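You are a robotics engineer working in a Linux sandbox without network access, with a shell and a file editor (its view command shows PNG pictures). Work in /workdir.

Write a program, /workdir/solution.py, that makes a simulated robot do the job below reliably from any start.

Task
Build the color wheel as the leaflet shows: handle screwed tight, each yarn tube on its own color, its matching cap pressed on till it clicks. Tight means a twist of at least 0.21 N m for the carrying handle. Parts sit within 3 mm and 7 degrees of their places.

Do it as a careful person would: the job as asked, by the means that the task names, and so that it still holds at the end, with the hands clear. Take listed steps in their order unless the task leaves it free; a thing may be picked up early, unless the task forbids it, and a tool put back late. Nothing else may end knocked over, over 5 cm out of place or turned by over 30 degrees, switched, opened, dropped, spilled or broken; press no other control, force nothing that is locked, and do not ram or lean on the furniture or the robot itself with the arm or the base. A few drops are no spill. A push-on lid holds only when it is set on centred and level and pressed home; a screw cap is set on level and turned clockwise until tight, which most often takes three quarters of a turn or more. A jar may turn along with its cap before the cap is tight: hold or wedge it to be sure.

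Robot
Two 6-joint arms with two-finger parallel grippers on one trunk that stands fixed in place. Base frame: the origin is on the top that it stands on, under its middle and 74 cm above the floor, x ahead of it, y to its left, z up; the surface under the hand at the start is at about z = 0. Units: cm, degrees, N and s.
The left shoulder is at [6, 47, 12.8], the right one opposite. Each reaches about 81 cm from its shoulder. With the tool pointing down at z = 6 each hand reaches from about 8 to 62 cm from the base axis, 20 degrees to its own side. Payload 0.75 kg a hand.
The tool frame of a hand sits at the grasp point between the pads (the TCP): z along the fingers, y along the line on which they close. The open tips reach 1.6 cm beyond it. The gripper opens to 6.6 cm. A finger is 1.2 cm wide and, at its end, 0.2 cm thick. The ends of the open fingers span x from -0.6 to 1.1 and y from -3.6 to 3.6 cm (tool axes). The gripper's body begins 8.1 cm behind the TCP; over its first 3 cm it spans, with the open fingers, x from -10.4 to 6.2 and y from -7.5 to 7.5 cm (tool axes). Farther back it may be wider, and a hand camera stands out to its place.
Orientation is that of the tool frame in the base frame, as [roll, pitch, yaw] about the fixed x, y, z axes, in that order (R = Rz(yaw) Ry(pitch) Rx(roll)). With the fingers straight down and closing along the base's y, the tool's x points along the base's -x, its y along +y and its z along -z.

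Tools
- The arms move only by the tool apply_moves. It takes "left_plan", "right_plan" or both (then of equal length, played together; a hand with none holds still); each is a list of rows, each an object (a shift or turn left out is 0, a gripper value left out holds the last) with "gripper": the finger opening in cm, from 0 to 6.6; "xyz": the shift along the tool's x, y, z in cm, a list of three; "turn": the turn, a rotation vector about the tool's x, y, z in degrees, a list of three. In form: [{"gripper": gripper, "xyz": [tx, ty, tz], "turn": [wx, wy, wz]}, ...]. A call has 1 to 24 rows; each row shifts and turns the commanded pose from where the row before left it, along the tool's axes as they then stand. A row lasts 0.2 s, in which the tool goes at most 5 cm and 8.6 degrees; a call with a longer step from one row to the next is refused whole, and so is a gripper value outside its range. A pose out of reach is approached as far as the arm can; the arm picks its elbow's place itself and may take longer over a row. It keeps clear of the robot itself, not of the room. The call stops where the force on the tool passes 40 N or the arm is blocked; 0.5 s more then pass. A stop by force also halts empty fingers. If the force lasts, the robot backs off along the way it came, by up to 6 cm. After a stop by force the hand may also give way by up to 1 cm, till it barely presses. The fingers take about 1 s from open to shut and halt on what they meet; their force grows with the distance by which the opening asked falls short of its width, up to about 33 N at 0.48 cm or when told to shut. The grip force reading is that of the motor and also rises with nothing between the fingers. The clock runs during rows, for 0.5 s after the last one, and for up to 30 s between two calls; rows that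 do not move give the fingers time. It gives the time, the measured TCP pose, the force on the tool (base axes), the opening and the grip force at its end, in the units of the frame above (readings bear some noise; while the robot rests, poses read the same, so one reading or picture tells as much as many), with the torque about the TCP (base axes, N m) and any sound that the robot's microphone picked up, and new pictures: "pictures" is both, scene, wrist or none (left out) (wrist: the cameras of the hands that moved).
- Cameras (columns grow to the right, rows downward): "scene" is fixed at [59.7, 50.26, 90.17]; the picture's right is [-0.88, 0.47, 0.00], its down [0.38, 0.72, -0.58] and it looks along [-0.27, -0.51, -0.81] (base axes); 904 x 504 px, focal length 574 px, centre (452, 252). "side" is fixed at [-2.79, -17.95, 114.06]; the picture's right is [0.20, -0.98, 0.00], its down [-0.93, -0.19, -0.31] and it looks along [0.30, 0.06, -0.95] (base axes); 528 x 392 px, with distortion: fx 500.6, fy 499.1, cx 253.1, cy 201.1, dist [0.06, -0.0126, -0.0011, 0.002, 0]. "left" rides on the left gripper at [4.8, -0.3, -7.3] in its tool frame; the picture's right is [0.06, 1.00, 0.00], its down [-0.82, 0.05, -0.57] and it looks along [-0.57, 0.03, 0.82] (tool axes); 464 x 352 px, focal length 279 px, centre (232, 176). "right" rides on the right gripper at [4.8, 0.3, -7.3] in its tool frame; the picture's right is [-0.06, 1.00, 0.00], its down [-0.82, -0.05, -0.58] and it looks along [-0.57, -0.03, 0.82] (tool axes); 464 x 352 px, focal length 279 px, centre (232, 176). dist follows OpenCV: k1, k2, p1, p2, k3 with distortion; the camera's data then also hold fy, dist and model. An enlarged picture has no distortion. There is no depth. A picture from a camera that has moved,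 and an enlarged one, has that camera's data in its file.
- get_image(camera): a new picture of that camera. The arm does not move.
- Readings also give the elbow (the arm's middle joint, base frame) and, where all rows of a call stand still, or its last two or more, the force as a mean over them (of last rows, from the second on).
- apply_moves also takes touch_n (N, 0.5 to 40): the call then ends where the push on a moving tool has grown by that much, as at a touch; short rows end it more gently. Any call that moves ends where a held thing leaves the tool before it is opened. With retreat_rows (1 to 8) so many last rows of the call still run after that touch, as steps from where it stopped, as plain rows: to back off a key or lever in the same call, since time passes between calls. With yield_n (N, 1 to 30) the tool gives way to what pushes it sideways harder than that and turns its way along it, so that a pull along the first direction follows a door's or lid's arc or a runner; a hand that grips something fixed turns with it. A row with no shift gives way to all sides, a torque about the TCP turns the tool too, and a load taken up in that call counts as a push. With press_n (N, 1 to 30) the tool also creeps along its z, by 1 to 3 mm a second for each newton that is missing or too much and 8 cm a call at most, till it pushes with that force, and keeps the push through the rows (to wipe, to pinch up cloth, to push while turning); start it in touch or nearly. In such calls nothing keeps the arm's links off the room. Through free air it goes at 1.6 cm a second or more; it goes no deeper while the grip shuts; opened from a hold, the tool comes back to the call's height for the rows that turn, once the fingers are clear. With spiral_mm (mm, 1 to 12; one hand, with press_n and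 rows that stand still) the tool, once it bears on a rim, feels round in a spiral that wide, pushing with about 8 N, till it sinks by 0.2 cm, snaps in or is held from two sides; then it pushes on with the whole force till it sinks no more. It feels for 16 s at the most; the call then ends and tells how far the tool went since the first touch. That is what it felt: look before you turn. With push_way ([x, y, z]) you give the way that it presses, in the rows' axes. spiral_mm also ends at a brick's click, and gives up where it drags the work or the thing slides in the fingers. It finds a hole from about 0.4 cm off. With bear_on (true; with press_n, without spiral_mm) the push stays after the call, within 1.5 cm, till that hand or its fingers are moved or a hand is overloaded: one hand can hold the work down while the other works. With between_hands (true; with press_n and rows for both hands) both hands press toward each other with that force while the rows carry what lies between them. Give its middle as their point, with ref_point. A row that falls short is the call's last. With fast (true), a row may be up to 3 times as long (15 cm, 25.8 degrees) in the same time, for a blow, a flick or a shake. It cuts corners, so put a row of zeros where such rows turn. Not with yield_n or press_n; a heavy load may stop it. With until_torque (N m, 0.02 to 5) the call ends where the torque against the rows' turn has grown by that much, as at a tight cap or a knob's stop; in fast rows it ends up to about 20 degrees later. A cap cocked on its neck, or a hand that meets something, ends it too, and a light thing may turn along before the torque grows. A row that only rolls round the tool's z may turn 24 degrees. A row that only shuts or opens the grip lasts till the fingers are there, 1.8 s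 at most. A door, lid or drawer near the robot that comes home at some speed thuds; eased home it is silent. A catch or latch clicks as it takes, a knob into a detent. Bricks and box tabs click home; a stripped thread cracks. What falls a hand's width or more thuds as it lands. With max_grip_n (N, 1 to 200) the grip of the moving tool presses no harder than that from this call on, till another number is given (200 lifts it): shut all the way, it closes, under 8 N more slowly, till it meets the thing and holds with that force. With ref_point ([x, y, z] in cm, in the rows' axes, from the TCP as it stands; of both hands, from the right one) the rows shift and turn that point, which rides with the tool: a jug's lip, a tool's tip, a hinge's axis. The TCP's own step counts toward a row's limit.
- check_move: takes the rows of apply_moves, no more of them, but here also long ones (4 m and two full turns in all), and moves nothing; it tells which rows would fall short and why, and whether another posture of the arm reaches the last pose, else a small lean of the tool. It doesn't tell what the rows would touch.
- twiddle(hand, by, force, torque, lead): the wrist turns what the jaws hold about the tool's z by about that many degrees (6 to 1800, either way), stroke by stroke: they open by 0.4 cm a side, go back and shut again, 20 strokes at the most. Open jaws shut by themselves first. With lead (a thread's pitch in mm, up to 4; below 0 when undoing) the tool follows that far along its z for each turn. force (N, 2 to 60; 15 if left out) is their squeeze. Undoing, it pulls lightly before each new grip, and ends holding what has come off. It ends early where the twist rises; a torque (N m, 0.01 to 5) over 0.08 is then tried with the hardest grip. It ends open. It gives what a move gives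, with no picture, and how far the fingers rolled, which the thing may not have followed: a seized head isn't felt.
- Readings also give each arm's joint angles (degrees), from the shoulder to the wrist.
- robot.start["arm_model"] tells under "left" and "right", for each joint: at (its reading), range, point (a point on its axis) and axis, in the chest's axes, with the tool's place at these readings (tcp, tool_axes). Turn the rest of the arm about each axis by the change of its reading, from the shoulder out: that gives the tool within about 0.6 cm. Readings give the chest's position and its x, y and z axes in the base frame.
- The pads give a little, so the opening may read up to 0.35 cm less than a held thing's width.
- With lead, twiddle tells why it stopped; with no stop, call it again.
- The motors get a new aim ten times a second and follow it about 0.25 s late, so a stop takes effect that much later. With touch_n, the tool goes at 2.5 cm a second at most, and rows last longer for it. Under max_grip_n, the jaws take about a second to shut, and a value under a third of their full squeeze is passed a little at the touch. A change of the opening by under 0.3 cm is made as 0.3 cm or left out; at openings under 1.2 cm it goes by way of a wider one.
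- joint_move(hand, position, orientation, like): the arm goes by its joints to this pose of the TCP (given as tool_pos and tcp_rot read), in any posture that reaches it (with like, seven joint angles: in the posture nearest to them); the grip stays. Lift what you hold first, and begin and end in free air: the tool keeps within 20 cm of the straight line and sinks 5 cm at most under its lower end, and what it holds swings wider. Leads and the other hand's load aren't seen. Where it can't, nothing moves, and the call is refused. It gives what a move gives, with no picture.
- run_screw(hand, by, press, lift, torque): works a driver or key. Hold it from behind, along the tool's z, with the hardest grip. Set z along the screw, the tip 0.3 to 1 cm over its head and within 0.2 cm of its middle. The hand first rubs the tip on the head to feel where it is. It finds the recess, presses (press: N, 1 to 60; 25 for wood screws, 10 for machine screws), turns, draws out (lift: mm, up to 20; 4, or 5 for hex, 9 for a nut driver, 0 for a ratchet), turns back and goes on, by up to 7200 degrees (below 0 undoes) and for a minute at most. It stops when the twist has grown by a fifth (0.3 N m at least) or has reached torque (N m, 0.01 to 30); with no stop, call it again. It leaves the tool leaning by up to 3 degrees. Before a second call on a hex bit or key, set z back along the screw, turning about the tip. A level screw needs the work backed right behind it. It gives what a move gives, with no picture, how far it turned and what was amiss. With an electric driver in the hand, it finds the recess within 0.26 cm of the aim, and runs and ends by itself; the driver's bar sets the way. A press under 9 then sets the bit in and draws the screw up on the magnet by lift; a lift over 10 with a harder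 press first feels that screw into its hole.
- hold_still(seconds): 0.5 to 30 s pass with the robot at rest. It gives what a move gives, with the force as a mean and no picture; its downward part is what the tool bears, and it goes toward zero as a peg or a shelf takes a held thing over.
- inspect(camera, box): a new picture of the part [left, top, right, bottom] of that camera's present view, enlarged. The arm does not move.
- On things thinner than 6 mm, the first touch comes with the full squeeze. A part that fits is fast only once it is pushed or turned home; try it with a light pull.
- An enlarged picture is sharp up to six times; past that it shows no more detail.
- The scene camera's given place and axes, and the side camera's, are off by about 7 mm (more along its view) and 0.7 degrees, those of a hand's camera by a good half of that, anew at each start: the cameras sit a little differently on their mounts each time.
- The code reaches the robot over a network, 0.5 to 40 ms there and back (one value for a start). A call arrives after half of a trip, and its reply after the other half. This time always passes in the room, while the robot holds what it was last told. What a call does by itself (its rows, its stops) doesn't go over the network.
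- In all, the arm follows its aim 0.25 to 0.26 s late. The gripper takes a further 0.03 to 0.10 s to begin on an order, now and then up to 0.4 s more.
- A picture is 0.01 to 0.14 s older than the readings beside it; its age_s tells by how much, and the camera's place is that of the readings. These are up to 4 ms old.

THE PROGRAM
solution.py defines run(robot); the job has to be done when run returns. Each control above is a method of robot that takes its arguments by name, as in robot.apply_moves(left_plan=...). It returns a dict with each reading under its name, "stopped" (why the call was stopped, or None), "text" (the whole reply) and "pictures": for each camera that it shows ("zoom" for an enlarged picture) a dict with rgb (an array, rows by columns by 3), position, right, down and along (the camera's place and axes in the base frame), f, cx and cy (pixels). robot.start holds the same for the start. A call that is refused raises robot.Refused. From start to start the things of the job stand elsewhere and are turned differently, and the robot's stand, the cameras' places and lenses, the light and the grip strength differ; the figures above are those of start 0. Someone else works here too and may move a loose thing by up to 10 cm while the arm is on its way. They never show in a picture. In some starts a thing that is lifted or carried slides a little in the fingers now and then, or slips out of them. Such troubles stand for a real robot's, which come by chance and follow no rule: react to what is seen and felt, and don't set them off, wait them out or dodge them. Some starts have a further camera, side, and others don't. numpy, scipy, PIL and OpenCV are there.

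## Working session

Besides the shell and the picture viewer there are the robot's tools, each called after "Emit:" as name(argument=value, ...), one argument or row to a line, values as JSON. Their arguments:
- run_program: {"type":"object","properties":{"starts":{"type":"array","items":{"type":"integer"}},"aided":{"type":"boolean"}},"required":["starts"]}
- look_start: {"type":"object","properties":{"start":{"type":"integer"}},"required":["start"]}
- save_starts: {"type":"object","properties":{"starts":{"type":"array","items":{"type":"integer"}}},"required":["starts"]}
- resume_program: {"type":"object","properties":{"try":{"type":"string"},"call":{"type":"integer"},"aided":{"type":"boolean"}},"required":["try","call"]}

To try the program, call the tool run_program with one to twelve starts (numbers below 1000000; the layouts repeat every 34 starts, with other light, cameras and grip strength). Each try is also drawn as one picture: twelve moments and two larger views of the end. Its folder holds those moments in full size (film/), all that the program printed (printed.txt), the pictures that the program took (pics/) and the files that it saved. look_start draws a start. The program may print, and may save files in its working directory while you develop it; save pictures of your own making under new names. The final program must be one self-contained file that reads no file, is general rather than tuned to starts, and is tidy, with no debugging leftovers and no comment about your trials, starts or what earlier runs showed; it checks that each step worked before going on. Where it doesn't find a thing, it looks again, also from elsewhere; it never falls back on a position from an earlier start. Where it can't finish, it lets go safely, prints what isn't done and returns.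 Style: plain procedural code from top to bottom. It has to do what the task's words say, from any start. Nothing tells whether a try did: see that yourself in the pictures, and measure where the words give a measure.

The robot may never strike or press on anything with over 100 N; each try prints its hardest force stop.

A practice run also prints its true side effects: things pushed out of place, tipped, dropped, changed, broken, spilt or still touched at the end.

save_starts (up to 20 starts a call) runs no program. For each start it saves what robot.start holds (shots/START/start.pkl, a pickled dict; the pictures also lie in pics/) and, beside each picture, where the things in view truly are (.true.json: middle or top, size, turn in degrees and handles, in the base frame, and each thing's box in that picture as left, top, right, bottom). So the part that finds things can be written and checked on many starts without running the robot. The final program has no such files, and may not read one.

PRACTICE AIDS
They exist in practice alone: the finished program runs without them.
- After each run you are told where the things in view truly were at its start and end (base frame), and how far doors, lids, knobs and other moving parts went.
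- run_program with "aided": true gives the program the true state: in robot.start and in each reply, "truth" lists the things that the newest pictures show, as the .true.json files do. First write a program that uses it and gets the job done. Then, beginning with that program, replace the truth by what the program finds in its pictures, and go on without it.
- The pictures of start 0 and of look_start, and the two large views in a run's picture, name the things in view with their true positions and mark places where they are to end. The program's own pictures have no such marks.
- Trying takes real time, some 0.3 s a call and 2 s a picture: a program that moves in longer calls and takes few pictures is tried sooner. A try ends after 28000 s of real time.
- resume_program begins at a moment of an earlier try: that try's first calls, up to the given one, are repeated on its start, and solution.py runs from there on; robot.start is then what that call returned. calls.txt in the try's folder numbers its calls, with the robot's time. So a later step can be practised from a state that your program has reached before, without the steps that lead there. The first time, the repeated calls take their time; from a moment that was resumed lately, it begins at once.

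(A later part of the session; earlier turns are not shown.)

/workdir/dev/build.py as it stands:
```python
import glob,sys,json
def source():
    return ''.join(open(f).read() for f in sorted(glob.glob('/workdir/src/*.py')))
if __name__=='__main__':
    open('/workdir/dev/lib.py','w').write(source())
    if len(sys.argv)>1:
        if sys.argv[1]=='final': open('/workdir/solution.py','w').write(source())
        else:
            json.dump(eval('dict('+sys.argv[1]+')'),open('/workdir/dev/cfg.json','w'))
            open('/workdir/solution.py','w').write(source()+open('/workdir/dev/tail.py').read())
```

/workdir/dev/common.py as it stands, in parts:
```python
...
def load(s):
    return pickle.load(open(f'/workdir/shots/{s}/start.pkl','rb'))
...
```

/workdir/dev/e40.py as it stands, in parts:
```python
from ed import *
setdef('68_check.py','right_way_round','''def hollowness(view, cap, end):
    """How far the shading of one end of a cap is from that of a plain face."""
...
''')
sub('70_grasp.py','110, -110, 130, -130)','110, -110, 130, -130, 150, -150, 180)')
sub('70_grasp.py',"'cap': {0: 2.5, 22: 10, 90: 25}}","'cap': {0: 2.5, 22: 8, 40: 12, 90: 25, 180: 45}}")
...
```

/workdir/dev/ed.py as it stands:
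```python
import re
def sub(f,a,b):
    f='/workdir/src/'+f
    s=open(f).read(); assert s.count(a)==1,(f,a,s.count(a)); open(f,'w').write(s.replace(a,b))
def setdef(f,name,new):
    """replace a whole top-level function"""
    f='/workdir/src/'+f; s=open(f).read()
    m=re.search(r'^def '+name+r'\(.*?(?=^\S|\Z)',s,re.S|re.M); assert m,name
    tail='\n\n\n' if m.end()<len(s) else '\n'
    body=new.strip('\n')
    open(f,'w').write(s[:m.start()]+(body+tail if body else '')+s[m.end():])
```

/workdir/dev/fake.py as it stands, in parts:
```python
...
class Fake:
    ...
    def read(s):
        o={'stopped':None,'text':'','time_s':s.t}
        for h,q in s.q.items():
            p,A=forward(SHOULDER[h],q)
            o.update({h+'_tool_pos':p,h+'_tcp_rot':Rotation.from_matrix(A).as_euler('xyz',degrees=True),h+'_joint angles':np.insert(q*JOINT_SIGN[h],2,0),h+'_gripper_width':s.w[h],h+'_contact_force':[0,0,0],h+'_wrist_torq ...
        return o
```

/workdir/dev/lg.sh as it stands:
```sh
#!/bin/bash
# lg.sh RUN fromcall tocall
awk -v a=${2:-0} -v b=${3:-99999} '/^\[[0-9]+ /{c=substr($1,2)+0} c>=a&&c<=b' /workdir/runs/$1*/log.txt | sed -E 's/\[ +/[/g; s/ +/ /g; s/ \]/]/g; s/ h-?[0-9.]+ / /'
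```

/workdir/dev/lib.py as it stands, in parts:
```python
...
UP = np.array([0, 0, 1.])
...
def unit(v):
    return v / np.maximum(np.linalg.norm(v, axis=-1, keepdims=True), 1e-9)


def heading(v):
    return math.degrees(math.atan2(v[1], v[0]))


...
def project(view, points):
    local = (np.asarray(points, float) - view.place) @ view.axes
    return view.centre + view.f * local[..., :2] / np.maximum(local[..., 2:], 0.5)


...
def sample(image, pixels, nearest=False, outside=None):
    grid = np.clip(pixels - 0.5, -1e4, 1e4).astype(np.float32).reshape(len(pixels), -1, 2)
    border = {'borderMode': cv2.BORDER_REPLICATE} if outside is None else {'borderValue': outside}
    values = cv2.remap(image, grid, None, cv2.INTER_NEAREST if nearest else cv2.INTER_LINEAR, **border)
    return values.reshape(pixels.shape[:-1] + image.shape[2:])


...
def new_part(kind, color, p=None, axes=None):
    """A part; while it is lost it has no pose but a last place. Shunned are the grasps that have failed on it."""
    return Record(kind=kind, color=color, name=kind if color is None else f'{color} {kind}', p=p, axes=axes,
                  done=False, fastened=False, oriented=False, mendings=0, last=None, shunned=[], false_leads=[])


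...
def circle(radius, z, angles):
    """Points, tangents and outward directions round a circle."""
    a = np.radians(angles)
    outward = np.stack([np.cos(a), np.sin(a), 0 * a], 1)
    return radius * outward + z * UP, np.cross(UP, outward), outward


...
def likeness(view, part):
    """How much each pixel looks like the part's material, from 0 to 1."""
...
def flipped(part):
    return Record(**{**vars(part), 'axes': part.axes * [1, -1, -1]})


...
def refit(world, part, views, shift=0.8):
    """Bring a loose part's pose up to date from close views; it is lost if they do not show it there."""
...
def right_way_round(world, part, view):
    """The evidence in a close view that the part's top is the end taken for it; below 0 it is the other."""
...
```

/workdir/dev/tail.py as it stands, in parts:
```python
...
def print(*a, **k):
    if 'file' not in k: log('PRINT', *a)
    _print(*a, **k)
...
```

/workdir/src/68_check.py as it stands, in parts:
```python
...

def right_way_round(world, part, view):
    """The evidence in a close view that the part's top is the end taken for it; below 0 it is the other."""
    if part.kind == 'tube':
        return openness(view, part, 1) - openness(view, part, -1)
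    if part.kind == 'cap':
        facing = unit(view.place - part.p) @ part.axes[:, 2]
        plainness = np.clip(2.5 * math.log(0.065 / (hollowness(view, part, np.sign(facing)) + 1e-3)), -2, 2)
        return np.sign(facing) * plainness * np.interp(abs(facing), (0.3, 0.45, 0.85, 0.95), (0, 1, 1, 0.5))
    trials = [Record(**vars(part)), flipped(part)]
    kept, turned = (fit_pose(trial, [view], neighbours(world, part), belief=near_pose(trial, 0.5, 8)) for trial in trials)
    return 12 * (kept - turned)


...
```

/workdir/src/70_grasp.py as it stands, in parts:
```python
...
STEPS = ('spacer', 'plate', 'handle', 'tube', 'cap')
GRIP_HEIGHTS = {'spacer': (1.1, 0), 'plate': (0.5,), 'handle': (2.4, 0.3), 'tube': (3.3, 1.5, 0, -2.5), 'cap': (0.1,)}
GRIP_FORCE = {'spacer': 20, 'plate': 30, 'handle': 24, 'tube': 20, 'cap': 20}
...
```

```bash
cd /workdir/dev; cat > t61.py <<'E'
from lib import *
import pickle,sys,glob
np.set_printoptions(precision=2,suppress=True,linewidth=200)
def girth(view, handle, end):
    eye = (view.place - handle.p) @ handle.axes
    half = math.degrees(math.acos(1.45 / max(1.5, math.hypot(eye[0], eye[1]))))
    radii = np.arange(0.9, 2.0, 0.03)
    local = radii[:, None, None, None] * circle(1, 0, heading(eye) + np.array([-half, half]))[0][:, None] + end * np.linspace(2.1, 2.8, 8)[:, None] * UP
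    shade = sample(likeness(view, handle), project(view, handle.p + local @ handle.axes.T)).mean(-1)
    return radii[(shade[:-4] - shade[4:]).argmax(0) + 2].sum()
for f in sorted(glob.glob('/workdir/runs/0[234]*/*_refit.pkl')):
    import os
    d=pickle.load(open(f,'rb'))
    if d['part']!='handle': continue
    w=pickle.loads(d['world']); part=w.handle
    if part.p is None or part.axes[2,2]>0.8: continue
    for p in w.parts:
        for k,v in vars(new_part('cap',None)).items(): vars(p).setdefault(k,v)
    try: refit(w,part,d['views'],*d['args'])
    except Trouble: print(f[14:],'lost'); continue
    v=d['views'][0]
    print(f[14:], part.axes[:,2], 'facing %.2f'%(unit(v.place-part.p)@part.axes[:,2]), 'old %.2f'%right_way_round(w,part,v), 'new %.2f %.2f'%(girth(v,part,1),girth(v,part,-1)), 'zoom' if v.f>400 else '')
E
timeout 550 python t61.py
```

```text
024_start0/009_refit.pkl [0.5  0.87 0.06] facing 0.01 old 1.20 new 3.12 2.52 zoom
024_start0/010_refit.pkl [0.5  0.87 0.05] facing 0.00 old -0.96 new 3.09 2.49 zoom
024_start0/011_refit.pkl [0.5  0.86 0.08] facing -0.09 old 1.20 new 3.15 2.79 zoom
024_start0/012_refit.pkl [0.49 0.87 0.02] facing -0.22 old 2.00 new 3.18 2.55 
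024_start0/013_refit.pkl [0.49 0.87 0.04] facing -0.23 old 0.84 new 3.18 2.49 
024_start0/014_refit.pkl [ 1.   -0.01 -0.03] facing 0.33 old 2.44 new 3.18 2.52 
024_start0/015_refit.pkl [ 0.99 -0.01 -0.1 ] facing 0.20 old 2.32 new 3.21 2.58 
024_start0/016_refit.pkl [ 1.   -0.02 -0.09] facing 0.04 old 0.96 new 3.06 2.49 zoom
024_start0/017_refit.pkl [ 1.   -0.   -0.09] facing -0.01 old 1.44 new 3.12 2.49 zoom
024_start0/018_refit.pkl [ 1.   -0.01 -0.1 ] facing 0.18 old 0.59 new 3.12 2.52 
024_start0/019_refit.pkl [ 1.   -0.02 -0.09] facing 0.03 old 2.40 new 3.09 2.52 
025_start4/011_refit.pkl [0.86 0.5  0.04] facing 0.05 old 1.44 new 3.09 2.52 
025_start4/012_refit.pkl [0.86 0.51 0.06] facing 0.11 old 2.64 new 3.06 2.82 
026_start4/011_refit.pkl [0.89 0.46 0.02] facing 0.04 old 1.44 new 3.09 2.49 
026_start4/012_refit.pkl [0.88 0.47 0.02] facing 0.39 old 1.54 new 3.15 2.46 
026_start4/013_refit.pkl [0.88 0.48 0.05] facing 0.37 old 2.79 new 3.12 2.43 
026_start4/021_refit.pkl lost
026_start4/022_refit.pkl lost
026_start4/023_refit.pkl lost
026_start4/024_refit.pkl lost
026_start8/011_refit.pkl lost
026_start8/012_refit.pkl [ 1.   -0.05  0.04] facing 0.02 old 2.40 new 3.06 2.49 zoom
026_start8/013_refit.pkl [ 1.   -0.04  0.05] facing 0.00 old 1.32 new 3.45 2.85 zoom
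026_start8/014_refit.pkl [ 1.   -0.04  0.02] facing -0.19 old 0.61 new 3.09 2.40 
026_start8/015_refit.pkl [ 1.   -0.05  0.04] facing -0.22 old 0.28 new 3.12 2.43 
026_start8/016_refit.pkl [0.03 1.   0.05] facing 0.39 old 1.51 new 3.21 2.55 
026_start8/017_refit.pkl [0.03 1.   0.07] facing 0.25 old 0.78 new 3.18 2.58 
028_start0/0057_refit.pkl [0.48 0.87 0.05] facing -0.02 old 2.64 new 3.15 2.52 zoom
028_start0/0059_refit.pkl [0.48 0.87 0.07] facing 0.83 old 4.12 new 3.12 2.58 
028_start0/0061_refit.pkl [0.48 0.87 0.07] facing 0.88 old 2.44 new 3.12 2.58 
028_start2/0057_refit.pkl [-0.8  -0.6  -0.06] facing -0.03 old 1.20 new 3.18 2.49 zoom
028_start2/0059_refit.pkl [-0.8  -0.6  -0.07] facing 0.01 old 1.44 new 3.15 2.52 zoom
028_start2/0061_refit.pkl [-0.8  -0.59 -0.1 ] facing -0.09 old 2.40 new 3.12 2.49 
028_start2/0063_refit.pkl [-0.81 -0.58 -0.11] facing 0.11 old 2.28 new 3.18 2.43 
028_start2/0080_refit.pkl [-0.01 -1.    0.02] facing 0.38 old 1.50 new 3.12 2.46 
028_start2/0082_refit.pkl [-0.   -1.    0.02] facing 0.29 old 0.39 new 3.12 2.85 
028_start4/0057_refit.pkl [0.87 0.49 0.07] facing -0.06 old 0.24 new 3.12 2.52 
028_start4/0059_refit.pkl [0.86 0.5  0.06] facing 0.04 old 2.04 new 3.48 2.73 
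028_start4/0061_refit.pkl [0.86 0.51 0.08] facing 0.42 old 3.21 new 3.12 2.49 
028_start4/0063_refit.pkl [0.86 0.51 0.04] facing 0.33 old 0.71 new 3.15 2.43 
028_start9/0058_refit.pkl [ 0.46 -0.88  0.08] facing 0.00 old 0.48 new 3.09 2.52 zoom
028_start9/0060_refit.pkl [ 0.46 -0.88  0.06] facing 0.00 old 0.96 new 3.00 2.46 zoom
028_start9/0062_refit.pkl [ 0.46 -0.89  0.06] facing 0.03 old 1.08 new 2.97 2.46 zoom
028_start9/0064_refit.pkl [ 0.46 -0.88  0.08] facing 0.21 old 0.03 new 3.06 2.46 
028_start9/0066_refit.pkl [ 0.46 -0.88  0.08] facing 0.10 old 0.60 new 3.09 2.52 
029_start0/0057_refit.pkl [0.49 0.87 0.04] facing 0.02 old 1.32 new 3.12 2.52 zoom
029_start0/0059_refit.pkl [0.48 0.87 0.05] facing -0.01 old 0.84 new 3.18 2.49 zoom
029_start0/0061_refit.pkl [0.48 0.87 0.08] facing 0.83 old 3.76 new 3.06 2.52 
029_start0/0063_refit.pkl [0.48 0.87 0.07] facing 0.88 old 3.26 new 3.12 2.58 
029_start1/0057_refit.pkl [-0.19 -0.98  0.07] facing -0.02 old 1.43 new 3.03 2.52 zoom
029_start1/0059_refit.pkl [-0.2  -0.98  0.06] facing 0.01 old 1.20 new 3.15 2.49 zoom
029_start1/0061_refit.pkl [-0.18 -0.98  0.1 ] facing 0.41 old -0.55 new 3.27 2.46 
029_start1/0063_refit.pkl [-0.18 -0.98  0.11] facing 0.32 old -1.14 new 2.79 2.40 
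029_start16/0057_refit.pkl [0.24 0.97 0.05] facing 0.02 old 1.32 new 3.03 2.76 
029_start16/0059_refit.pkl [0.25 0.97 0.04] facing -0.01 old 1.32 new 3.15 2.52 zoom
029_start16/0061_refit.pkl [0.24 0.96 0.1 ] facing 0.42 old 1.42 new 2.97 2.49 
029_start16/0063_refit.pkl [0.24 0.96 0.15] facing 0.35 old -0.18 new 3.00 2.49 
029_start3/0057_refit.pkl [-0.72 -0.69  0.07] facing -0.04 old 1.20 new 3.15 2.52 
029_start3/0059_refit.pkl [-0.74 -0.68  0.04] facing -0.07 old 1.80 new 3.03 2.52 zoom
029_start3/0061_refit.pkl [-0.72 -0.69  0.07] facing 0.25 old 1.34 new 3.00 2.49 
029_start3/0063_refit.pkl [-0.72 -0.69  0.07] facing 0.11 old 1.44 new 3.06 2.49 
032_start108/0057_refit.pkl [0.62 0.78 0.07] facing 0.02 old 2.88 new 3.18 2.52 zoom
032_start108/0059_refit.pkl [0.62 0.78 0.13] facing 0.43 old 2.36 new 3.06 2.52 
032_start108/0061_refit.pkl [0.61 0.78 0.16] facing 0.32 old -0.27 new 3.06 2.55 
032_start109/0196_refit.pkl [ 0.94 -0.34 -0.  ] facing 0.00 old 1.80 new 3.18 2.46 zoom
032_start109/0198_refit.pkl [ 0.94 -0.34  0.07] facing 0.42 old 0.82 new 3.15 2.52 
032_start109/0200_refit.pkl [ 0.94 -0.34  0.06] facing 0.32 old 1.01 new 3.18 2.49 
032_start112/0057_refit.pkl [ 0.08 -0.98  0.18] facing -0.07 old 1.08 new 3.12 2.85 zoom
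032_start112/0059_refit.pkl [ 0.1  -0.98  0.18] facing -0.02 old -0.36 new 3.09 2.49 zoom
032_start112/0061_refit.pkl [ 0.11 -0.97  0.19] facing 0.00 old -0.12 new 3.09 2.49 zoom
032_start112/0063_refit.pkl [ 0.1  -0.97  0.21] facing 0.39 old 0.14 new 3.39 2.85 
032_start112/0065_refit.pkl [ 0.09 -0.98  0.19] facing 0.32 old -0.35 new 3.12 2.85 
032_start115/0057_refit.pkl [-0.94 -0.33  0.06] facing -0.01 old 0.84 new 3.00 2.49 zoom
032_start115/0059_refit.pkl [-0.94 -0.33  0.05] facing 0.00 old 0.00 new 3.03 2.49 zoom
032_start115/0061_refit.pkl [-0.94 -0.33  0.04] facing 0.01 old 1.92 new 3.12 2.46 zoom
032_start115/0063_refit.pkl [-0.94 -0.33  0.09] facing 0.38 old 1.51 new 3.12 2.49 
032_start115/0065_refit.pkl [-0.94 -0.33  0.12] facing 0.32 old 0.12 new 2.85 2.52 
032_start122/0057_refit.pkl [0.89 0.45 0.09] facing -0.02 old 2.04 new 3.12 2.49 
032_start122/0059_refit.pkl [0.89 0.44 0.1 ] facing 0.25 old 0.65 new 3.09 2.52 
032_start122/0061_refit.pkl [0.89 0.44 0.09] facing 0.12 old 1.92 new 3.12 2.52 
032_start130/0057_refit.pkl [-0.49 -0.87  0.08] facing -0.05 old 3.12 new 3.42 3.18 zoom
032_start130/0059_refit.pkl [-0.47 -0.88  0.1 ] facing 0.81 old 4.03 new 3.00 2.52 
032_start130/0061_refit.pkl [-0.49 -0.87  0.07] facing 0.85 old 2.34 new 3.12 2.58 
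033_start141/0057_refit.pkl [-0.91  0.41  0.05] facing -0.01 old 1.08 new 3.06 2.52 
033_start141/0059_refit.pkl [-0.91  0.4   0.05] facing 0.01 old 1.92 new 3.15 2.52 zoom
033_start141/0061_refit.pkl [-0.91  0.41  0.09] facing 0.39 old 2.42 new 3.06 2.49 
033_start141/0063_refit.pkl [-0.91  0.4   0.14] facing 0.34 old 1.59 new 3.00 2.52 
033_start142/0057_refit.pkl [0.62 0.78 0.05] facing -0.01 old -0.84 new 3.09 2.52 zoom
033_start142/0059_refit.pkl [0.63 0.78 0.06] facing 0.04 old 2.88 new 3.51 2.91 zoom
033_start142/0061_refit.pkl [0.62 0.77 0.13] facing 0.41 old 0.52 new 3.12 2.55 
033_start142/0063_refit.pkl [0.62 0.77 0.16] facing 0.32 old 0.28 new 3.06 2.58 
033_start147/0057_refit.pkl [0.45 0.89 0.06] facing -0.00 old 1.32 new 3.12 2.52 
033_start147/0059_refit.pkl [0.45 0.89 0.06] facing -0.00 old 1.80 new 3.15 2.49 zoom
033_start147/0061_refit.pkl [0.46 0.89 0.06] facing 0.37 old -0.92 new 3.33 2.37 
033_start147/0063_refit.pkl [0.44 0.89 0.1 ] facing 0.35 old -1.45 new 2.79 2.40 
033_start148/0057_refit.pkl lost
033_start148/0067_refit.pkl [-0.98 -0.17  0.06] facing -0.04 old 1.56 new 3.12 2.49 zoom
033_start148/0069_refit.pkl [-0.98 -0.2   0.05] facing 0.04 old 2.88 new 2.97 2.46 zoom
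033_start148/0071_refit.pkl [-0.98 -0.16  0.12] facing 0.41 old 0.46 new 3.09 2.49 
033_start148/0073_refit.pkl [-0.98 -0.17  0.09] facing 0.24 old 0.80 new 3.09 2.52 
033_start149/0057_refit.pkl [-0.94 -0.33  0.04] facing 0.02 old 2.52 new 3.12 2.52 zoom
033_start149/0059_refit.pkl [-0.94 -0.33  0.12] facing 0.43 old 2.75 new 3.15 2.55 
033_start149/0061_refit.pkl [-0.94 -0.32  0.11] facing 0.26 old 0.31 new 2.97 2.55 
033_start150/0065_refit.pkl [-0.41 -0.91  0.03] facing 0.07 old 1.56 new 3.12 2.52 zoom
033_start150/0067_refit.pkl [-0.41 -0.91  0.06] facing 0.01 old 1.20 new 3.03 3.06 zoom
033_start150/0069_refit.pkl [-0.4  -0.91  0.12] facing 0.41 old 3.74 new 3.06 2.52 
033_start150/0071_refit.pkl [-0.39 -0.9   0.18] facing 0.33 old 1.23 new 2.91 2.55 
034_start181/0061_refit.pkl [0.45 0.89 0.06] facing -0.01 old 1.20 new 3.12 2.52 zoom
034_start181/0063_refit.pkl [0.45 0.89 0.06] facing 0.01 old 1.44 new 3.15 2.46 zoom
034_start181/0065_refit.pkl [0.46 0.89 0.02] facing 0.33 old -0.68 new 3.33 2.37 
034_start181/0067_refit.pkl [0.46 0.89 0.04] facing 0.29 old 0.94 new 2.88 2.43 
039_start219/0061_refit.pkl [-0.53  0.85  0.07] facing 0.00 old 1.92 new 3.18 2.49 
039_start219/0063_refit.pkl [-0.54  0.84  0.02] facing 0.34 old 2.42 new 3.12 2.40 
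039_start219/0065_refit.pkl [-0.54  0.84  0.04] facing 0.33 old 1.74 new 3.12 2.46 
039_start221/0061_refit.pkl [ 0.19 -0.98  0.04] facing -0.02 old 2.64 new 3.51 2.46 zoom
039_start221/0063_refit.pkl [ 0.19 -0.98  0.04] facing 0.21 old 1.56 new 3.24 2.46 
039_start221/0065_refit.pkl [ 0.18 -0.98  0.05] facing 0.11 old -0.84 new 3.00 2.49 
039_start222/0061_refit.pkl [ 0.2  -0.98  0.05] facing -0.01 old 0.96 new 3.12 2.49 
039_start222/0063_refit.pkl [ 0.19 -0.98  0.06] facing 0.01 old 1.08 new 3.09 2.52 zoom
039_start222/0065_refit.pkl [ 0.17 -0.98  0.03] facing 0.35 old 0.41 new 3.09 2.37 
039_start222/0067_refit.pkl [ 0.21 -0.98  0.06] facing 0.35 old 1.47 new 3.00 2.37 
039_start223/0061_refit.pkl [-0.68 -0.73  0.09] facing -0.01 old 0.96 new 3.09 2.43 zoom
039_start223/0063_refit.pkl [-0.68 -0.73  0.09] facing 0.01 old 1.68 new 3.09 2.49 zoom
039_start223/0065_refit.pkl [-0.67 -0.73  0.14] facing 0.41 old 1.01 new 3.09 2.79 
039_start223/0067_refit.pkl [-0.67 -0.72  0.16] facing 0.34 old 0.17 new 3.06 2.88 
039_start225/0061_refit.pkl [-0.49 -0.87  0.09] facing 0.01 old -1.44 new 3.03 2.46 zoom
039_start225/0063_refit.pkl [-0.48 -0.87  0.09] facing 0.01 old 0.96 new 2.91 2.46 zoom
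039_start225/0065_refit.pkl [-0.48 -0.87  0.09] facing -0.04 old 3.96 new 3.00 3.21 zoom
039_start225/0067_refit.pkl [-0.48 -0.87  0.12] facing 0.81 old 3.29 new 3.06 2.52 
039_start225/0069_refit.pkl [-0.48 -0.87  0.11] facing 0.86 old 2.76 new 3.03 2.55 
039_start226/0061_refit.pkl [-0.13 -0.99  0.07] facing 0.00 old 2.04 new 2.97 2.46 zoom
039_start226/0063_refit.pkl [-0.14 -0.99  0.05] facing 0.34 old 2.25 new 3.00 2.46 
039_start226/0065_refit.pkl [-0.14 -0.99  0.01] facing 0.23 old 0.22 new 3.03 2.46 
039_start227/0061_refit.pkl [ 0.2  -0.98  0.02] facing 0.02 old 0.72 new 3.12 2.49 
039_start227/0063_refit.pkl [ 0.21 -0.98  0.04] facing 0.01 old 1.68 new 3.09 2.52 zoom
039_start227/0065_refit.pkl [ 0.2  -0.98  0.04] facing 0.37 old 3.86 new 2.97 2.43 
039_start227/0067_refit.pkl [ 0.2  -0.98  0.08] facing 0.33 old 1.51 new 2.91 2.43 
039_start228/0063_refit.pkl [-0.99 -0.12  0.09] facing -0.03 old 1.56 new 3.18 2.52 zoom
039_start228/0065_refit.pkl [-0.99 -0.12  0.09] facing 0.00 old 0.72 new 3.00 3.06 zoom
039_start228/0067_refit.pkl [-0.98 -0.13  0.15] facing 0.41 old 2.27 new 3.09 2.52 
039_start228/0069_refit.pkl [-0.98 -0.12  0.19] facing 0.33 old -0.29 new 3.00 2.58 
042_start229/0061_refit.pkl [0.58 0.81 0.06] facing 0.02 old 1.44 new 3.06 2.49 
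042_start229/0063_refit.pkl [0.59 0.81 0.05] facing 0.02 old 2.04 new 3.12 2.49 
042_start229/0065_refit.pkl [0.59 0.8  0.08] facing 0.43 old 1.57 new 3.09 2.52 
042_start229/0067_refit.pkl [0.58 0.8  0.12] facing 0.37 old 0.78 new 3.06 2.52 
042_start230/0061_refit.pkl [0.26 0.96 0.05] facing -0.06 old 2.76 new 3.18 2.52 zoom
042_start230/0063_refit.pkl [0.26 0.96 0.06] facing 0.94 old 3.02 new 3.12 2.64 
042_start230/0065_refit.pkl [0.26 0.96 0.06] facing 0.97 old 0.76 new 3.12 2.61 
042_start231/0102_refit.pkl [-0.76  0.65  0.06] facing -0.01 old 1.20 new 3.12 2.49 zoom
042_start231/0104_refit.pkl [-0.76  0.65  0.08] facing -0.04 old 2.88 new 3.03 2.43 zoom
042_start231/0106_refit.pkl [-0.75  0.65  0.17] facing 0.42 old 2.74 new 3.09 2.49 
042_start231/0108_refit.pkl [-0.75  0.63  0.2 ] facing 0.29 old 1.08 new 2.85 2.49 
042_start233/0061_refit.pkl [0.15 0.99 0.04] facing -0.00 old 1.92 new 3.09 2.52 zoom
042_start233/0063_refit.pkl [0.15 0.99 0.06] facing 0.38 old 1.83 new 3.09 2.52 
042_start233/0065_refit.pkl [0.14 0.99 0.1 ] facing 0.33 old 1.11 new 3.09 2.55 
042_start234/0061_refit.pkl [-0.37  0.93  0.05] facing 0.02 old 3.00 new 3.27 2.70 zoom
042_start234/0071_refit.pkl [-0.4   0.92 -0.08] facing -0.13 old -0.24 new 3.12 2.73 
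042_start234/0073_refit.pkl [-0.36  0.93  0.  ] facing 0.07 old 1.15 new 3.33 2.76 zoom
042_start234/0075_refit.pkl [-0.37  0.93  0.06] facing 0.05 old 1.68 new 3.33 2.79 
042_start234/0085_refit.pkl [-0.37  0.93  0.02] facing 0.01 old 1.08 new 3.36 2.70 
042_start234/0087_refit.pkl [-0.37  0.93  0.04] facing 0.04 old 3.72 new 3.09 3.00 zoom
042_start234/0097_refit.pkl [-0.37  0.93  0.05] facing -0.07 old 1.68 new 3.39 2.52 zoom
042_start234/0099_refit.pkl [-0.37  0.93  0.05] facing 0.02 old 1.80 new 3.06 2.91 zoom
042_start234/0109_refit.pkl [-0.41  0.91 -0.  ] facing -0.09 old 0.24 new 3.21 2.67 
042_start234/0111_refit.pkl [-0.36  0.93  0.03] facing 0.04 old 1.68 new 3.36 2.76 zoom
042_start234/0113_refit.pkl [-0.36  0.93  0.04] facing 0.46 old 4.04 new 3.06 2.49 
042_start234/0123_refit.pkl [-0.37  0.93  0.04] facing 0.03 old 0.24 new 3.30 2.49 zoom
042_start234/0125_refit.pkl [-0.36  0.93  0.05] facing 0.03 old 1.32 new 3.03 2.82 
042_start234/0127_refit.pkl [-0.36  0.93  0.04] facing 0.03 old 0.96 new 3.51 2.85 zoom
042_start234/0137_refit.pkl [-0.38  0.92 -0.02] facing -0.02 old 0.60 new 3.30 2.64 
042_start234/0139_refit.pkl [-0.35  0.94  0.01] facing 0.01 old 2.16 new 2.97 2.52 zoom
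042_start234/0149_refit.pkl [-0.37  0.93  0.05] facing -0.02 old 1.80 new 3.21 2.79 zoom
042_start234/0159_refit.pkl [-0.37  0.93  0.05] facing -0.02 old -0.48 new 3.15 2.88 
042_start234/0161_refit.pkl [-0.36  0.93  0.04] facing -0.01 old 2.64 new 3.30 2.82 zoom
042_start234/0171_refit.pkl [-0.36  0.93  0.04] facing -0.00 old 0.24 new 3.27 2.49 
042_start234/0173_refit.pkl [-0.36  0.93  0.04] facing 0.02 old 2.16 new 3.27 2.73 zoom
042_start234/0183_refit.pkl [-0.39  0.91  0.15] facing 0.04 old -2.16 new 3.21 2.43 zoom
042_start234/0185_refit.pkl [ 0.35 -0.93 -0.14] facing 0.38 old -0.77 new 2.79 3.03 
042_start234/0187_refit.pkl [ 0.34 -0.92 -0.2 ] facing 0.25 old -1.29 new 2.76 2.79 
042_start234/0328_refit.pkl [ 0.  0. -1.] facing -0.80 old 5.98 new 3.18 2.58 zoom
042_start234/0330_refit.pkl [-0. -0. -1.] facing -0.40 old 1.38 new 3.21 2.58 
042_start234/0332_refit.pkl [ 0.01  0.   -1.  ] facing -0.26 old -0.61 new 3.18 2.55 
042_start234/0349_refit.pkl [-0.01 -1.    0.  ] facing 0.38 old -0.12 new 3.03 3.30 
042_start234/0351_refit.pkl [-0.02 -1.   -0.03] facing 0.31 old 2.33 new 3.09 3.18 
042_start235/0061_refit.pkl [-0.04  1.    0.05] facing -0.06 old 0.24 new 3.18 2.52 zoom
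042_start235/0063_refit.pkl [-0.04  1.    0.05] facing -0.03 old 0.36 new 3.15 2.52 zoom
042_start235/0065_refit.pkl [-0.04  1.    0.06] facing 0.01 old 0.84 new 3.18 2.49 zoom
042_start235/0067_refit.pkl [-0.05  1.    0.07] facing 0.35 old 3.23 new 3.06 2.52 
042_start235/0069_refit.pkl [-0.05  1.    0.06] facing 0.24 old 1.51 new 3.12 2.52 
042_start236/0062_refit.pkl [-0.31 -0.95  0.08] facing 0.00 old 2.04 new 3.12 2.52 
042_start236/0064_refit.pkl [-0.32 -0.95  0.07] facing 0.20 old 0.30 new 3.03 2.49 
042_start236/0066_refit.pkl [-0.32 -0.95  0.06] facing 0.10 old 2.76 new 2.97 2.52 
042_start237/0061_refit.pkl [-0.9   0.43  0.07] facing -0.05 old 0.96 new 3.06 2.49 zoom
042_start237/0063_refit.pkl [-0.91  0.42  0.08] facing -0.02 old 1.80 new 3.03 2.46 zoom
042_start237/0065_refit.pkl [-0.9   0.41  0.13] facing 0.37 old 0.62 new 2.97 2.49 
042_start237/0067_refit.pkl [-0.9   0.41  0.15] facing 0.30 old -0.76 new 2.85 2.49 
042_start237/0270_refit.pkl [-0.97  0.07 -0.23] facing 0.01 old 1.68 new 3.12 2.43 zoom
042_start237/0272_refit.pkl [-0.98  0.06 -0.2 ] facing -0.00 old 0.84 new 2.94 2.46 zoom
042_start237/0274_refit.pkl [-0.98  0.06 -0.2 ] facing 0.37 old 2.29 new 3.33 2.40 
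042_start237/0276_refit.pkl [-0.98  0.06 -0.17] facing 0.34 old 1.34 new 3.03 2.79 
042_start237/0298_refit.pkl [-0.7  -0.71  0.05] facing 0.42 old 1.54 new 3.21 2.55 
042_start237/0300_refit.pkl [-0.7  -0.71  0.08] facing 0.34 old 2.11 new 3.18 2.55 
```

```bash
cd /workdir/dev; python - <<'E'
s=open('t61.py').read()
s=s[:s.index('for f in sorted')]+'''R=[]
for f in sorted(glob.glob('/workdir/runs/0[34]*/*_refit.pkl')):
    d=pickle.load(open(f,'rb'))
    if d['part']!='handle' or '234/018' in f: continue
    row=[]
    for flip in (0,1):
        w=pickle.loads(d['world']); part=w.handle; v=d['views'][0]
        if part.p is None or abs(part.axes[2,2])>0.8 or abs(unit(v.place-part.p)@part.axes[:,2])>0.15: break
        for p in w.parts:
            for k,x in vars(new_part('cap',None)).items(): vars(p).setdefault(k,x)
        if flip: part.axes=flipped(part).axes
        try: refit(w,part,d['views'],*d['args'])
        except Trouble: row+=[np.nan]*2; continue
        row+=[right_way_round(w,part,v),girth(v,part,1)-girth(v,part,-1)]
    if row: R.append(row)
R=np.array(R); print(len(R),np.isnan(R).sum(0))
for name,x in (('old',R[:,0]),('oldflip',-R[:,2]),('new',R[:,1]*3.3),('newflip',-R[:,3]*3.3),('both',R[:,1]*2.5+0.5*R[:,0]),('bothflip',-R[:,3]*2.5-0.5*R[:,2])):
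    x=np.sort(x[~np.isnan(x)]); print(name,x[:7],np.percentile(x,[25,50,75]))
'''
open('t62.py','w').write(s)
E
timeout 550 python t62.py
```

```text
75 [1 1 1 1]
old [-1.44 -0.84 -0.84 -0.48 -0.36 -0.24 -0.12] [0.87 1.56 2.01]
oldflip [-1.32 -0.36 -0.24 -0.12  0.12  0.12  0.24] [0.75 1.38 1.8 ]
new [-0.69 -0.2  -0.1   0.3   0.5   0.69  0.79] [1.68 1.98 2.15]
newflip [-0.79 -0.3  -0.2  -0.1  -0.    0.2   0.4 ] [1.68 1.93 1.98]
both [0.21 0.44 0.52 0.71 0.86 0.86 1.01] [1.76 2.16 2.52]
bothflip [-0.11  0.66  0.74  0.84  0.93  0.94  1.1 ] [1.52 2.09 2.29]
```

```bash
cd /workdir/dev; python - <<'E'
from ed import *
sub('68_check.py','''def right_way_round(''','''def girth(view, handle, end):
    """How wide one end of the handle shows."""
    eye = (view.place - handle.p) @ handle.axes
    half = math.degrees(math.acos(1.45 / max(1.5, math.hypot(eye[0], eye[1]))))
    radii, sides = np.arange(0.9, 2.0, 0.03), circle(1, 0, heading(eye) + np.array([-half, half]))[0]
    local = radii[:, None, None, None] * sides[:, None] + end * np.linspace(2.1, 2.8, 8)[:, None] * UP
    dark = sample(likeness(view, handle), project(view, handle.p + local @ handle.axes.T)).mean(-1)
    return radii[(dark[:-4] - dark[4:]).argmax(0) + 2].sum()


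def right_way_round(''')
sub('68_check.py','return 12 * (kept - turned)','return 6 * (kept - turned) + 2.5 * (girth(view, part, 1) - girth(view, part, -1))')
sub('70_grasp.py',"'handle': (2.4, 0.3)","'handle': (2.4, 0.3, -2.4)")
E
python build.py; grep -n "PRINT" /workdir/runs/042_start23[15]/log.txt | cut -c20-140; grep "PRINT" /workdir/runs/042_start234/log.txt | tail -4
```

```text
tart231/log.txt:240:[680 846s] PRINT yellow cap: the yellow cap is not to be found
tart231/log.txt:247:[720 894s] PRINT yellow cap: the yellow cap is not to be found
tart231/log.txt:254:[760 938s] PRINT yellow cap: the yellow cap is not to be found
tart231/log.txt:287:[827 1028s] PRINT purple cap: the purple cap is not where it was
tart231/log.txt:365:[1017 1267s] PRINT The color wheel is built.
tart235/log.txt:153:[416 555s] PRINT purple tube: the purple tube has turned in the fingers
tart235/log.txt:163:[431 574s] PRINT purple tube: the purple tube is not where it was
tart235/log.txt:219:[582 749s] PRINT green tube: the green tube is not where it was
tart235/log.txt:345:[915 1159s] PRINT The color wheel is built.
[357 436s] PRINT handle: the handle has turned in the fingers
[1011 1256s] PRINT blue cap: the blue cap has turned in the fingers
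[1015 1263s] PRINT blue cap: the blue cap has turned in the fingers
[1120 1395s] PRINT The color wheel is built.
```

```bash
cd /workdir/dev; bash lg.sh 042_start231 0 830 | grep "yellow cap\|purple cap\|detect" | cut -c1-150; echo; bash lg.sh 042_start235 405 445 | cut -c1-150;  bash lg.sh 042_start235 575 595 | cut -c1-150; echo;  bash lg.sh 042_start234 995 1030 | cut -c1-150
```

```text
[59 66s] detect 12.7s 
 yellow cap lost 
 purple cap [32.65 27.8 2.13] up[0. 0. 57.3] T[32.8, 27.3, 1.6] t0 
[67 88s] detect 0.1s 
 yellow cap lost
[84 108s] detect 0.7s 
 yellow cap lost
[100 130s] detect 1.0s 
 yellow cap lost
[680 846s] PRINT yellow cap: the yellow cap is not to be found
[688 853s] detect 0.1s 
 yellow cap lost
[704 875s] detect 0.2s 
 yellow cap lost
[720 894s] detect 0.3s 
 yellow cap lost
[720 894s] PRINT yellow cap: the yellow cap is not to be found
[728 904s] detect 0.1s 
 yellow cap lost
[744 920s] detect 0.3s 
 yellow cap lost
[760 938s] detect 0.3s 
 yellow cap lost
[760 938s] PRINT yellow cap: the yellow cap is not to be found
[768 949s] detect 0.2s 
 yellow cap [21.94 38.5 2.04] up[0. 0. 57.3] T[22.1, 38.1, 1.6] t0
[768 949s] PLAN 0.5s yellow cap 
[770 954s] refit yellow cap [21.86 38.47 1.87] up[-0.04 0.01 57.3] T[22.1, 38.1, 1.6] t0 sh0.96 d[-0.08 -0.03 -0.17]
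[772 955s] refit yellow cap [21.91 38.41 1.36] up[-0.02 0. 57.3] T[22.1, 38.1, 1.6] t0 sh0.96 d[0.05 -0.06 -0.51]
[783 970s] gauge 1.1s yellow cap [34.48 -1.52 13.5] up[-0.03 0.27 57.3] T[34.2, -1.9, 13.5] t1 sh0.12 n3 miss[0.09 -0.28] d[-0.06 -0.16 0.27]
[789 975s] gauge 1.0s yellow cap [34.48 -1.27 12.03] up[-0.34 -0.96 57.29] T[34.2, -1.6, 12.0] t0 sh0.18 n3 miss[0.09 -0.02] d[0.1 -0.03 -0.11]
[795 981s] lowered [-0.05 -0.16 0.29] F [5.7 -9.7 2.5] yellow cap [34.34 -1.4 10.19]
[802 989s] MEASURED True yellow cap [34.28 -1.17 9.94] up[0.06 -0.69 57.3] T[34.0, -1.6, 10.0] t0 sh0.74/0.97 n2 [-0.11 0.07 -0.06]
[802 989s] PLAN 5.5s purple cap 
[804 998s] refit purple cap [32.66 27.78 1.86] up[-0.03 -0. 57.3] T[32.8, 27.3, 1.6] t0 sh0.71 d[0.01 -0.02 -0.26]
[806 1000s] refit purple cap [32.81 27.72 1.31] up[-0.04 -0.01 57.3] T[32.8, 27.3, 1.6] t0 sh0.84 d[0.15 -0.05 -0.55]
[813 1009s] inhand purple cap [13.87 1.94 3.75] up[0.11 0.05 57.3] T[13.6, 1.9, 3.9] t1 sh0.76 d[-0.15 0.01 0.11] 0.2
[820 1015s] lowered [0.02 -0.05 0.62] F [-1.6 8.3 5.5] purple cap [14.03 1.95 0.62]
[822 1017s] PLAN 0.7s purple cap 
[825 1026s] refit purple cap [13.98 2.19 0.43] up[-0.07 -0.03 57.3] T[13.8, 2.0, 0.8] t0 sh0.86 d[-0.06 0.25 -0.18]
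[827 1028s] PRINT purple cap: the purple cap is not where it was

[406 542s] refit purple tube [52.82 37.53 1.27] up[-57.26 2.1 0.48] T[53.6, 37.2, 1.3] t90 sh0.74 d[-0.06 -0.12 -0.05]
[406 542s] evidence -1.98
[406 542s] PLAN 0.5s purple tube 
 take left c2.4 lean60 p[52.82 37.53 1.27] w4.9 q[-10. 50. 55. -4. 105. -8.] 
 put left c0.7 lean60 p[36. -8. 4.75] w4.9 q[-45. 55. 59. -67. 66. 105.]
[408 544s] refit purple tube [53.24 37.62 1.2] up[57.26 -2.03 -0.89] T[53.6, 37.2, 1.3] t90 sh0.88 d[0.42 0.08 -0.07]
[410 546s] refit purple tube [53.18 37.63 1.09] up[57.13 -1.36 4.23] T[53.6, 37.2, 1.3] t90 sh0.90 d[-0.06 0.01 -0.11]
[413 549s] grip left 0 -> 2.37
[416 555s] PRINT purple tube: the purple tube has turned in the fingers
[418 557s] PLAN 0.4s purple tube 
 take held 
 put left c0.2 lean40 p[36. -8. 4.75] w4.9 q[-54. 42. 75. -41. 36. 65.]
[420 559s] inhand purple tube [35.95 -8.25 7.61] up[-0.1 -2.09 57.26] T[35.7, -9.3, 7.5] t24 sh0.54 d[-0.12 -0.05 0.16] 2.0
[426 564s] lowered [0.05 -0.06 0.93] F [-2.4 6.3 7.1] purple tube [36.05 -8.05 4.88]
[427 566s] grip left 4.9 -> 4.85
[428 568s] PLAN 1.1s purple tube 
 take right c0.0 lean-0 p[36.05 -8.05 4.88] w4.9 q[52. 30. 73. -0. 77. -40.] 
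 seat right c0.0 lean-0 p[25.57 -8.65 5.75] w4.9 q[63. 18. 91. 0. 71. 48.]
[431 574s] PRINT purple tube: the purple tube is not where it was
[439 584s] detect 0.1s 
 purple tube [35.93 -11.52 1.47] up[2.68 57.23 0.98] T[35.8, -12.0, 1.3] t90
[441 586s] refit purple tube [35.9 -11.48 1.5] up[2.65 57.24 0.53] T[35.8, -12.0, 1.3] t90 sh0.90 d[-0.03 0.04 0.03]
[441 586s] evidence -1.79
[443 588s] refit purple tube [36.05 -11.43 1.42] up[2.86 57.23 -0.55] T[35.8, -12.0, 1.3] t90 sh0.83 d[0.15 0.05 -0.08]
[443 588s] evidence -2.88
[443 588s] PLAN 0.7s purple tube 
 take right c0.6 lean-60 p[36.05 -11.43 1.42] w4.9 q[37. 17. 115. 41. 35. -82.] 
 put right c0.1 lean-60 p[28. -22. 4.75] w4.9 q[32. 34. 87. 29. 111. 29.]
[445 593s] refit purple tube [35.89 -12. 1.28] up[-2.72 -57.12 3.67] T[35.8, -12.0, 1.3] t90 sh0.93 d[-0.16 -0.57 -0.14]
[576 736s] MEASURED True blue tube [23.97 -2.54 5.75] up[-0.08 -2.08 57.26] T[23.9, -2.8, 5.8] t0 sh0.86/0.91 n2 [-0.02 0.11 0.]
[579 741s] refit green tube [32.27 6.05 1.34] up[5.84 -56.98 1.49] T[32.3, 5.8, 1.3] t90 sh0.91 d[-0.07 0.1 0.08]
[579 741s] evidence 3.16
[579 741s] PLAN 1.7s green tube 
 take right c3.0 lean60 p[32.27 6.05 1.34] w3.7 q[51. 41. 73. 35. 59. 123.] 
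 put right c0.3 lean60 p[30. 8. 4.75] w4.9 q[49. 52. 54. 62. 79. -102.]
[582 749s] PRINT green tube: the green tube is not where it was
[591 762s] detect 0.2s 
 green tube [34.44 -2.65 1.57] up[19.68 -53.52 -5.68] T[34.4, -2.9, 1.3] t90
[593 766s] refit green tube [34.5 -2.79 1.4] up[20.18 -53.61 -1.63] T[34.4, -2.9, 1.3] t90 sh0.90 d[0.06 -0.14 -0.17]
[593 766s] evidence 1.92
[593 766s] PLAN 1.1s green tube 
 take right c0.5 lean60 p[34.5 -2.79 1.4] w4.9 q[43. 31. 92. 39. 51. 88.] 
 put right c0.3 lean60 p[34. 4. 4.75] w4.9 q[43. 51. 55. 61. 84. -105.]
[595 769s] refit green tube [34.57 -2.79 1.34] up[19.46 -53.89 0.39] T[34.4, -2.9, 1.3] t90 sh0.87 d[0.07 -0. -0.06]

[996 1227s] heard: snap
[996 1227s] pressed False [-2.1 7.2 5.3] moved [-0.03 0.14 -0.13] calls 2
[997 1229s] grip left 5.5 -> 5.44
[1001 1235s] MEASURED True purple cap [27.43 -10.95 9.99] up[-0.94 -1.07 57.28] T[26.5, -11.2, 10.0] t0 sh0.84/0.92 n2 [-0.07 -0.02 -0.01]
[1001 1235s] PLAN 7.6s blue cap 
 take left c0.6 lean-0 p[48.46 25.15 1.86] w5.5 q[-23. 48. 56. -9. 97. -23.] 
 put left c0.8 lean-0 p[18. -2. 0.8] w5.5 q[-76. 37. 75. 0. 68. -1.]
[1003 1247s] refit blue cap [48.62 25.15 1.71] up[19.28 0.89 53.95] T[47.8, 25.0, 1.3] t20 sh0.81 d[0.16 0. -0.15]
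[1003 1247s] evidence 1.0
[1005 1248s] refit blue cap [48.48 25.17 1.38] up[18.28 -0.1 54.31] T[47.8, 25.0, 1.3] t20 sh0.84 d[-0.14 0.03 -0.33]
[1008 1252s] grip left 0 -> 2.99
[1011 1256s] PRINT blue cap: the blue cap has turned in the fingers
[1013 1258s] PLAN 3.6s blue cap 
 take held 
 put left c0.3 lean-12 p[14. 4. 0.8] w5.5 q[-79. 33. 83. -1. 76. -4.]
[1015 1263s] PRINT blue cap: the blue cap has turned in the fingers
[1017 1265s] PLAN 3.5s blue cap 
 take held 
 put left c0.4 lean-24 p[16. 6. 0.8] w5.5 q[-76. 39. 75. -1. 90. -1.]
[1019 1270s] inhand blue cap [16.01 5.93 3.79] up[0.07 0.39 57.3] T[15.3, 5.8, 4.0] t21 sh0.65 d[-0.06 -0.01 0.05] 0.1
[1024 1274s] lowered [0.12 0.11 1.1] F [-0.5 5.4 7.7] blue cap [16.12 6.12 1.1]
[1025 1276s] grip left 5.5 -> 5.47
[1026 1278s] PLAN 0.6s blue cap 
 take right c0.1 lean-0 p[16.12 6.12 1.09] w5.5 q[79. 44. 61. 0. 75. 4.] 
 seat right c0.1 lean-0 p[27. -17.11 10.] w5.5 q[55. 5. 106. 0. 69. 25.]
[1029 1285s] refit blue cap [15.89 6.25 0.72] up[-0.05 -0.05 57.3] T[15.2, 6.1, 0.8] t0 sh0.89 d[-0.23 0.13 -0.37]
[1029 1285s] evidence 1.0
```

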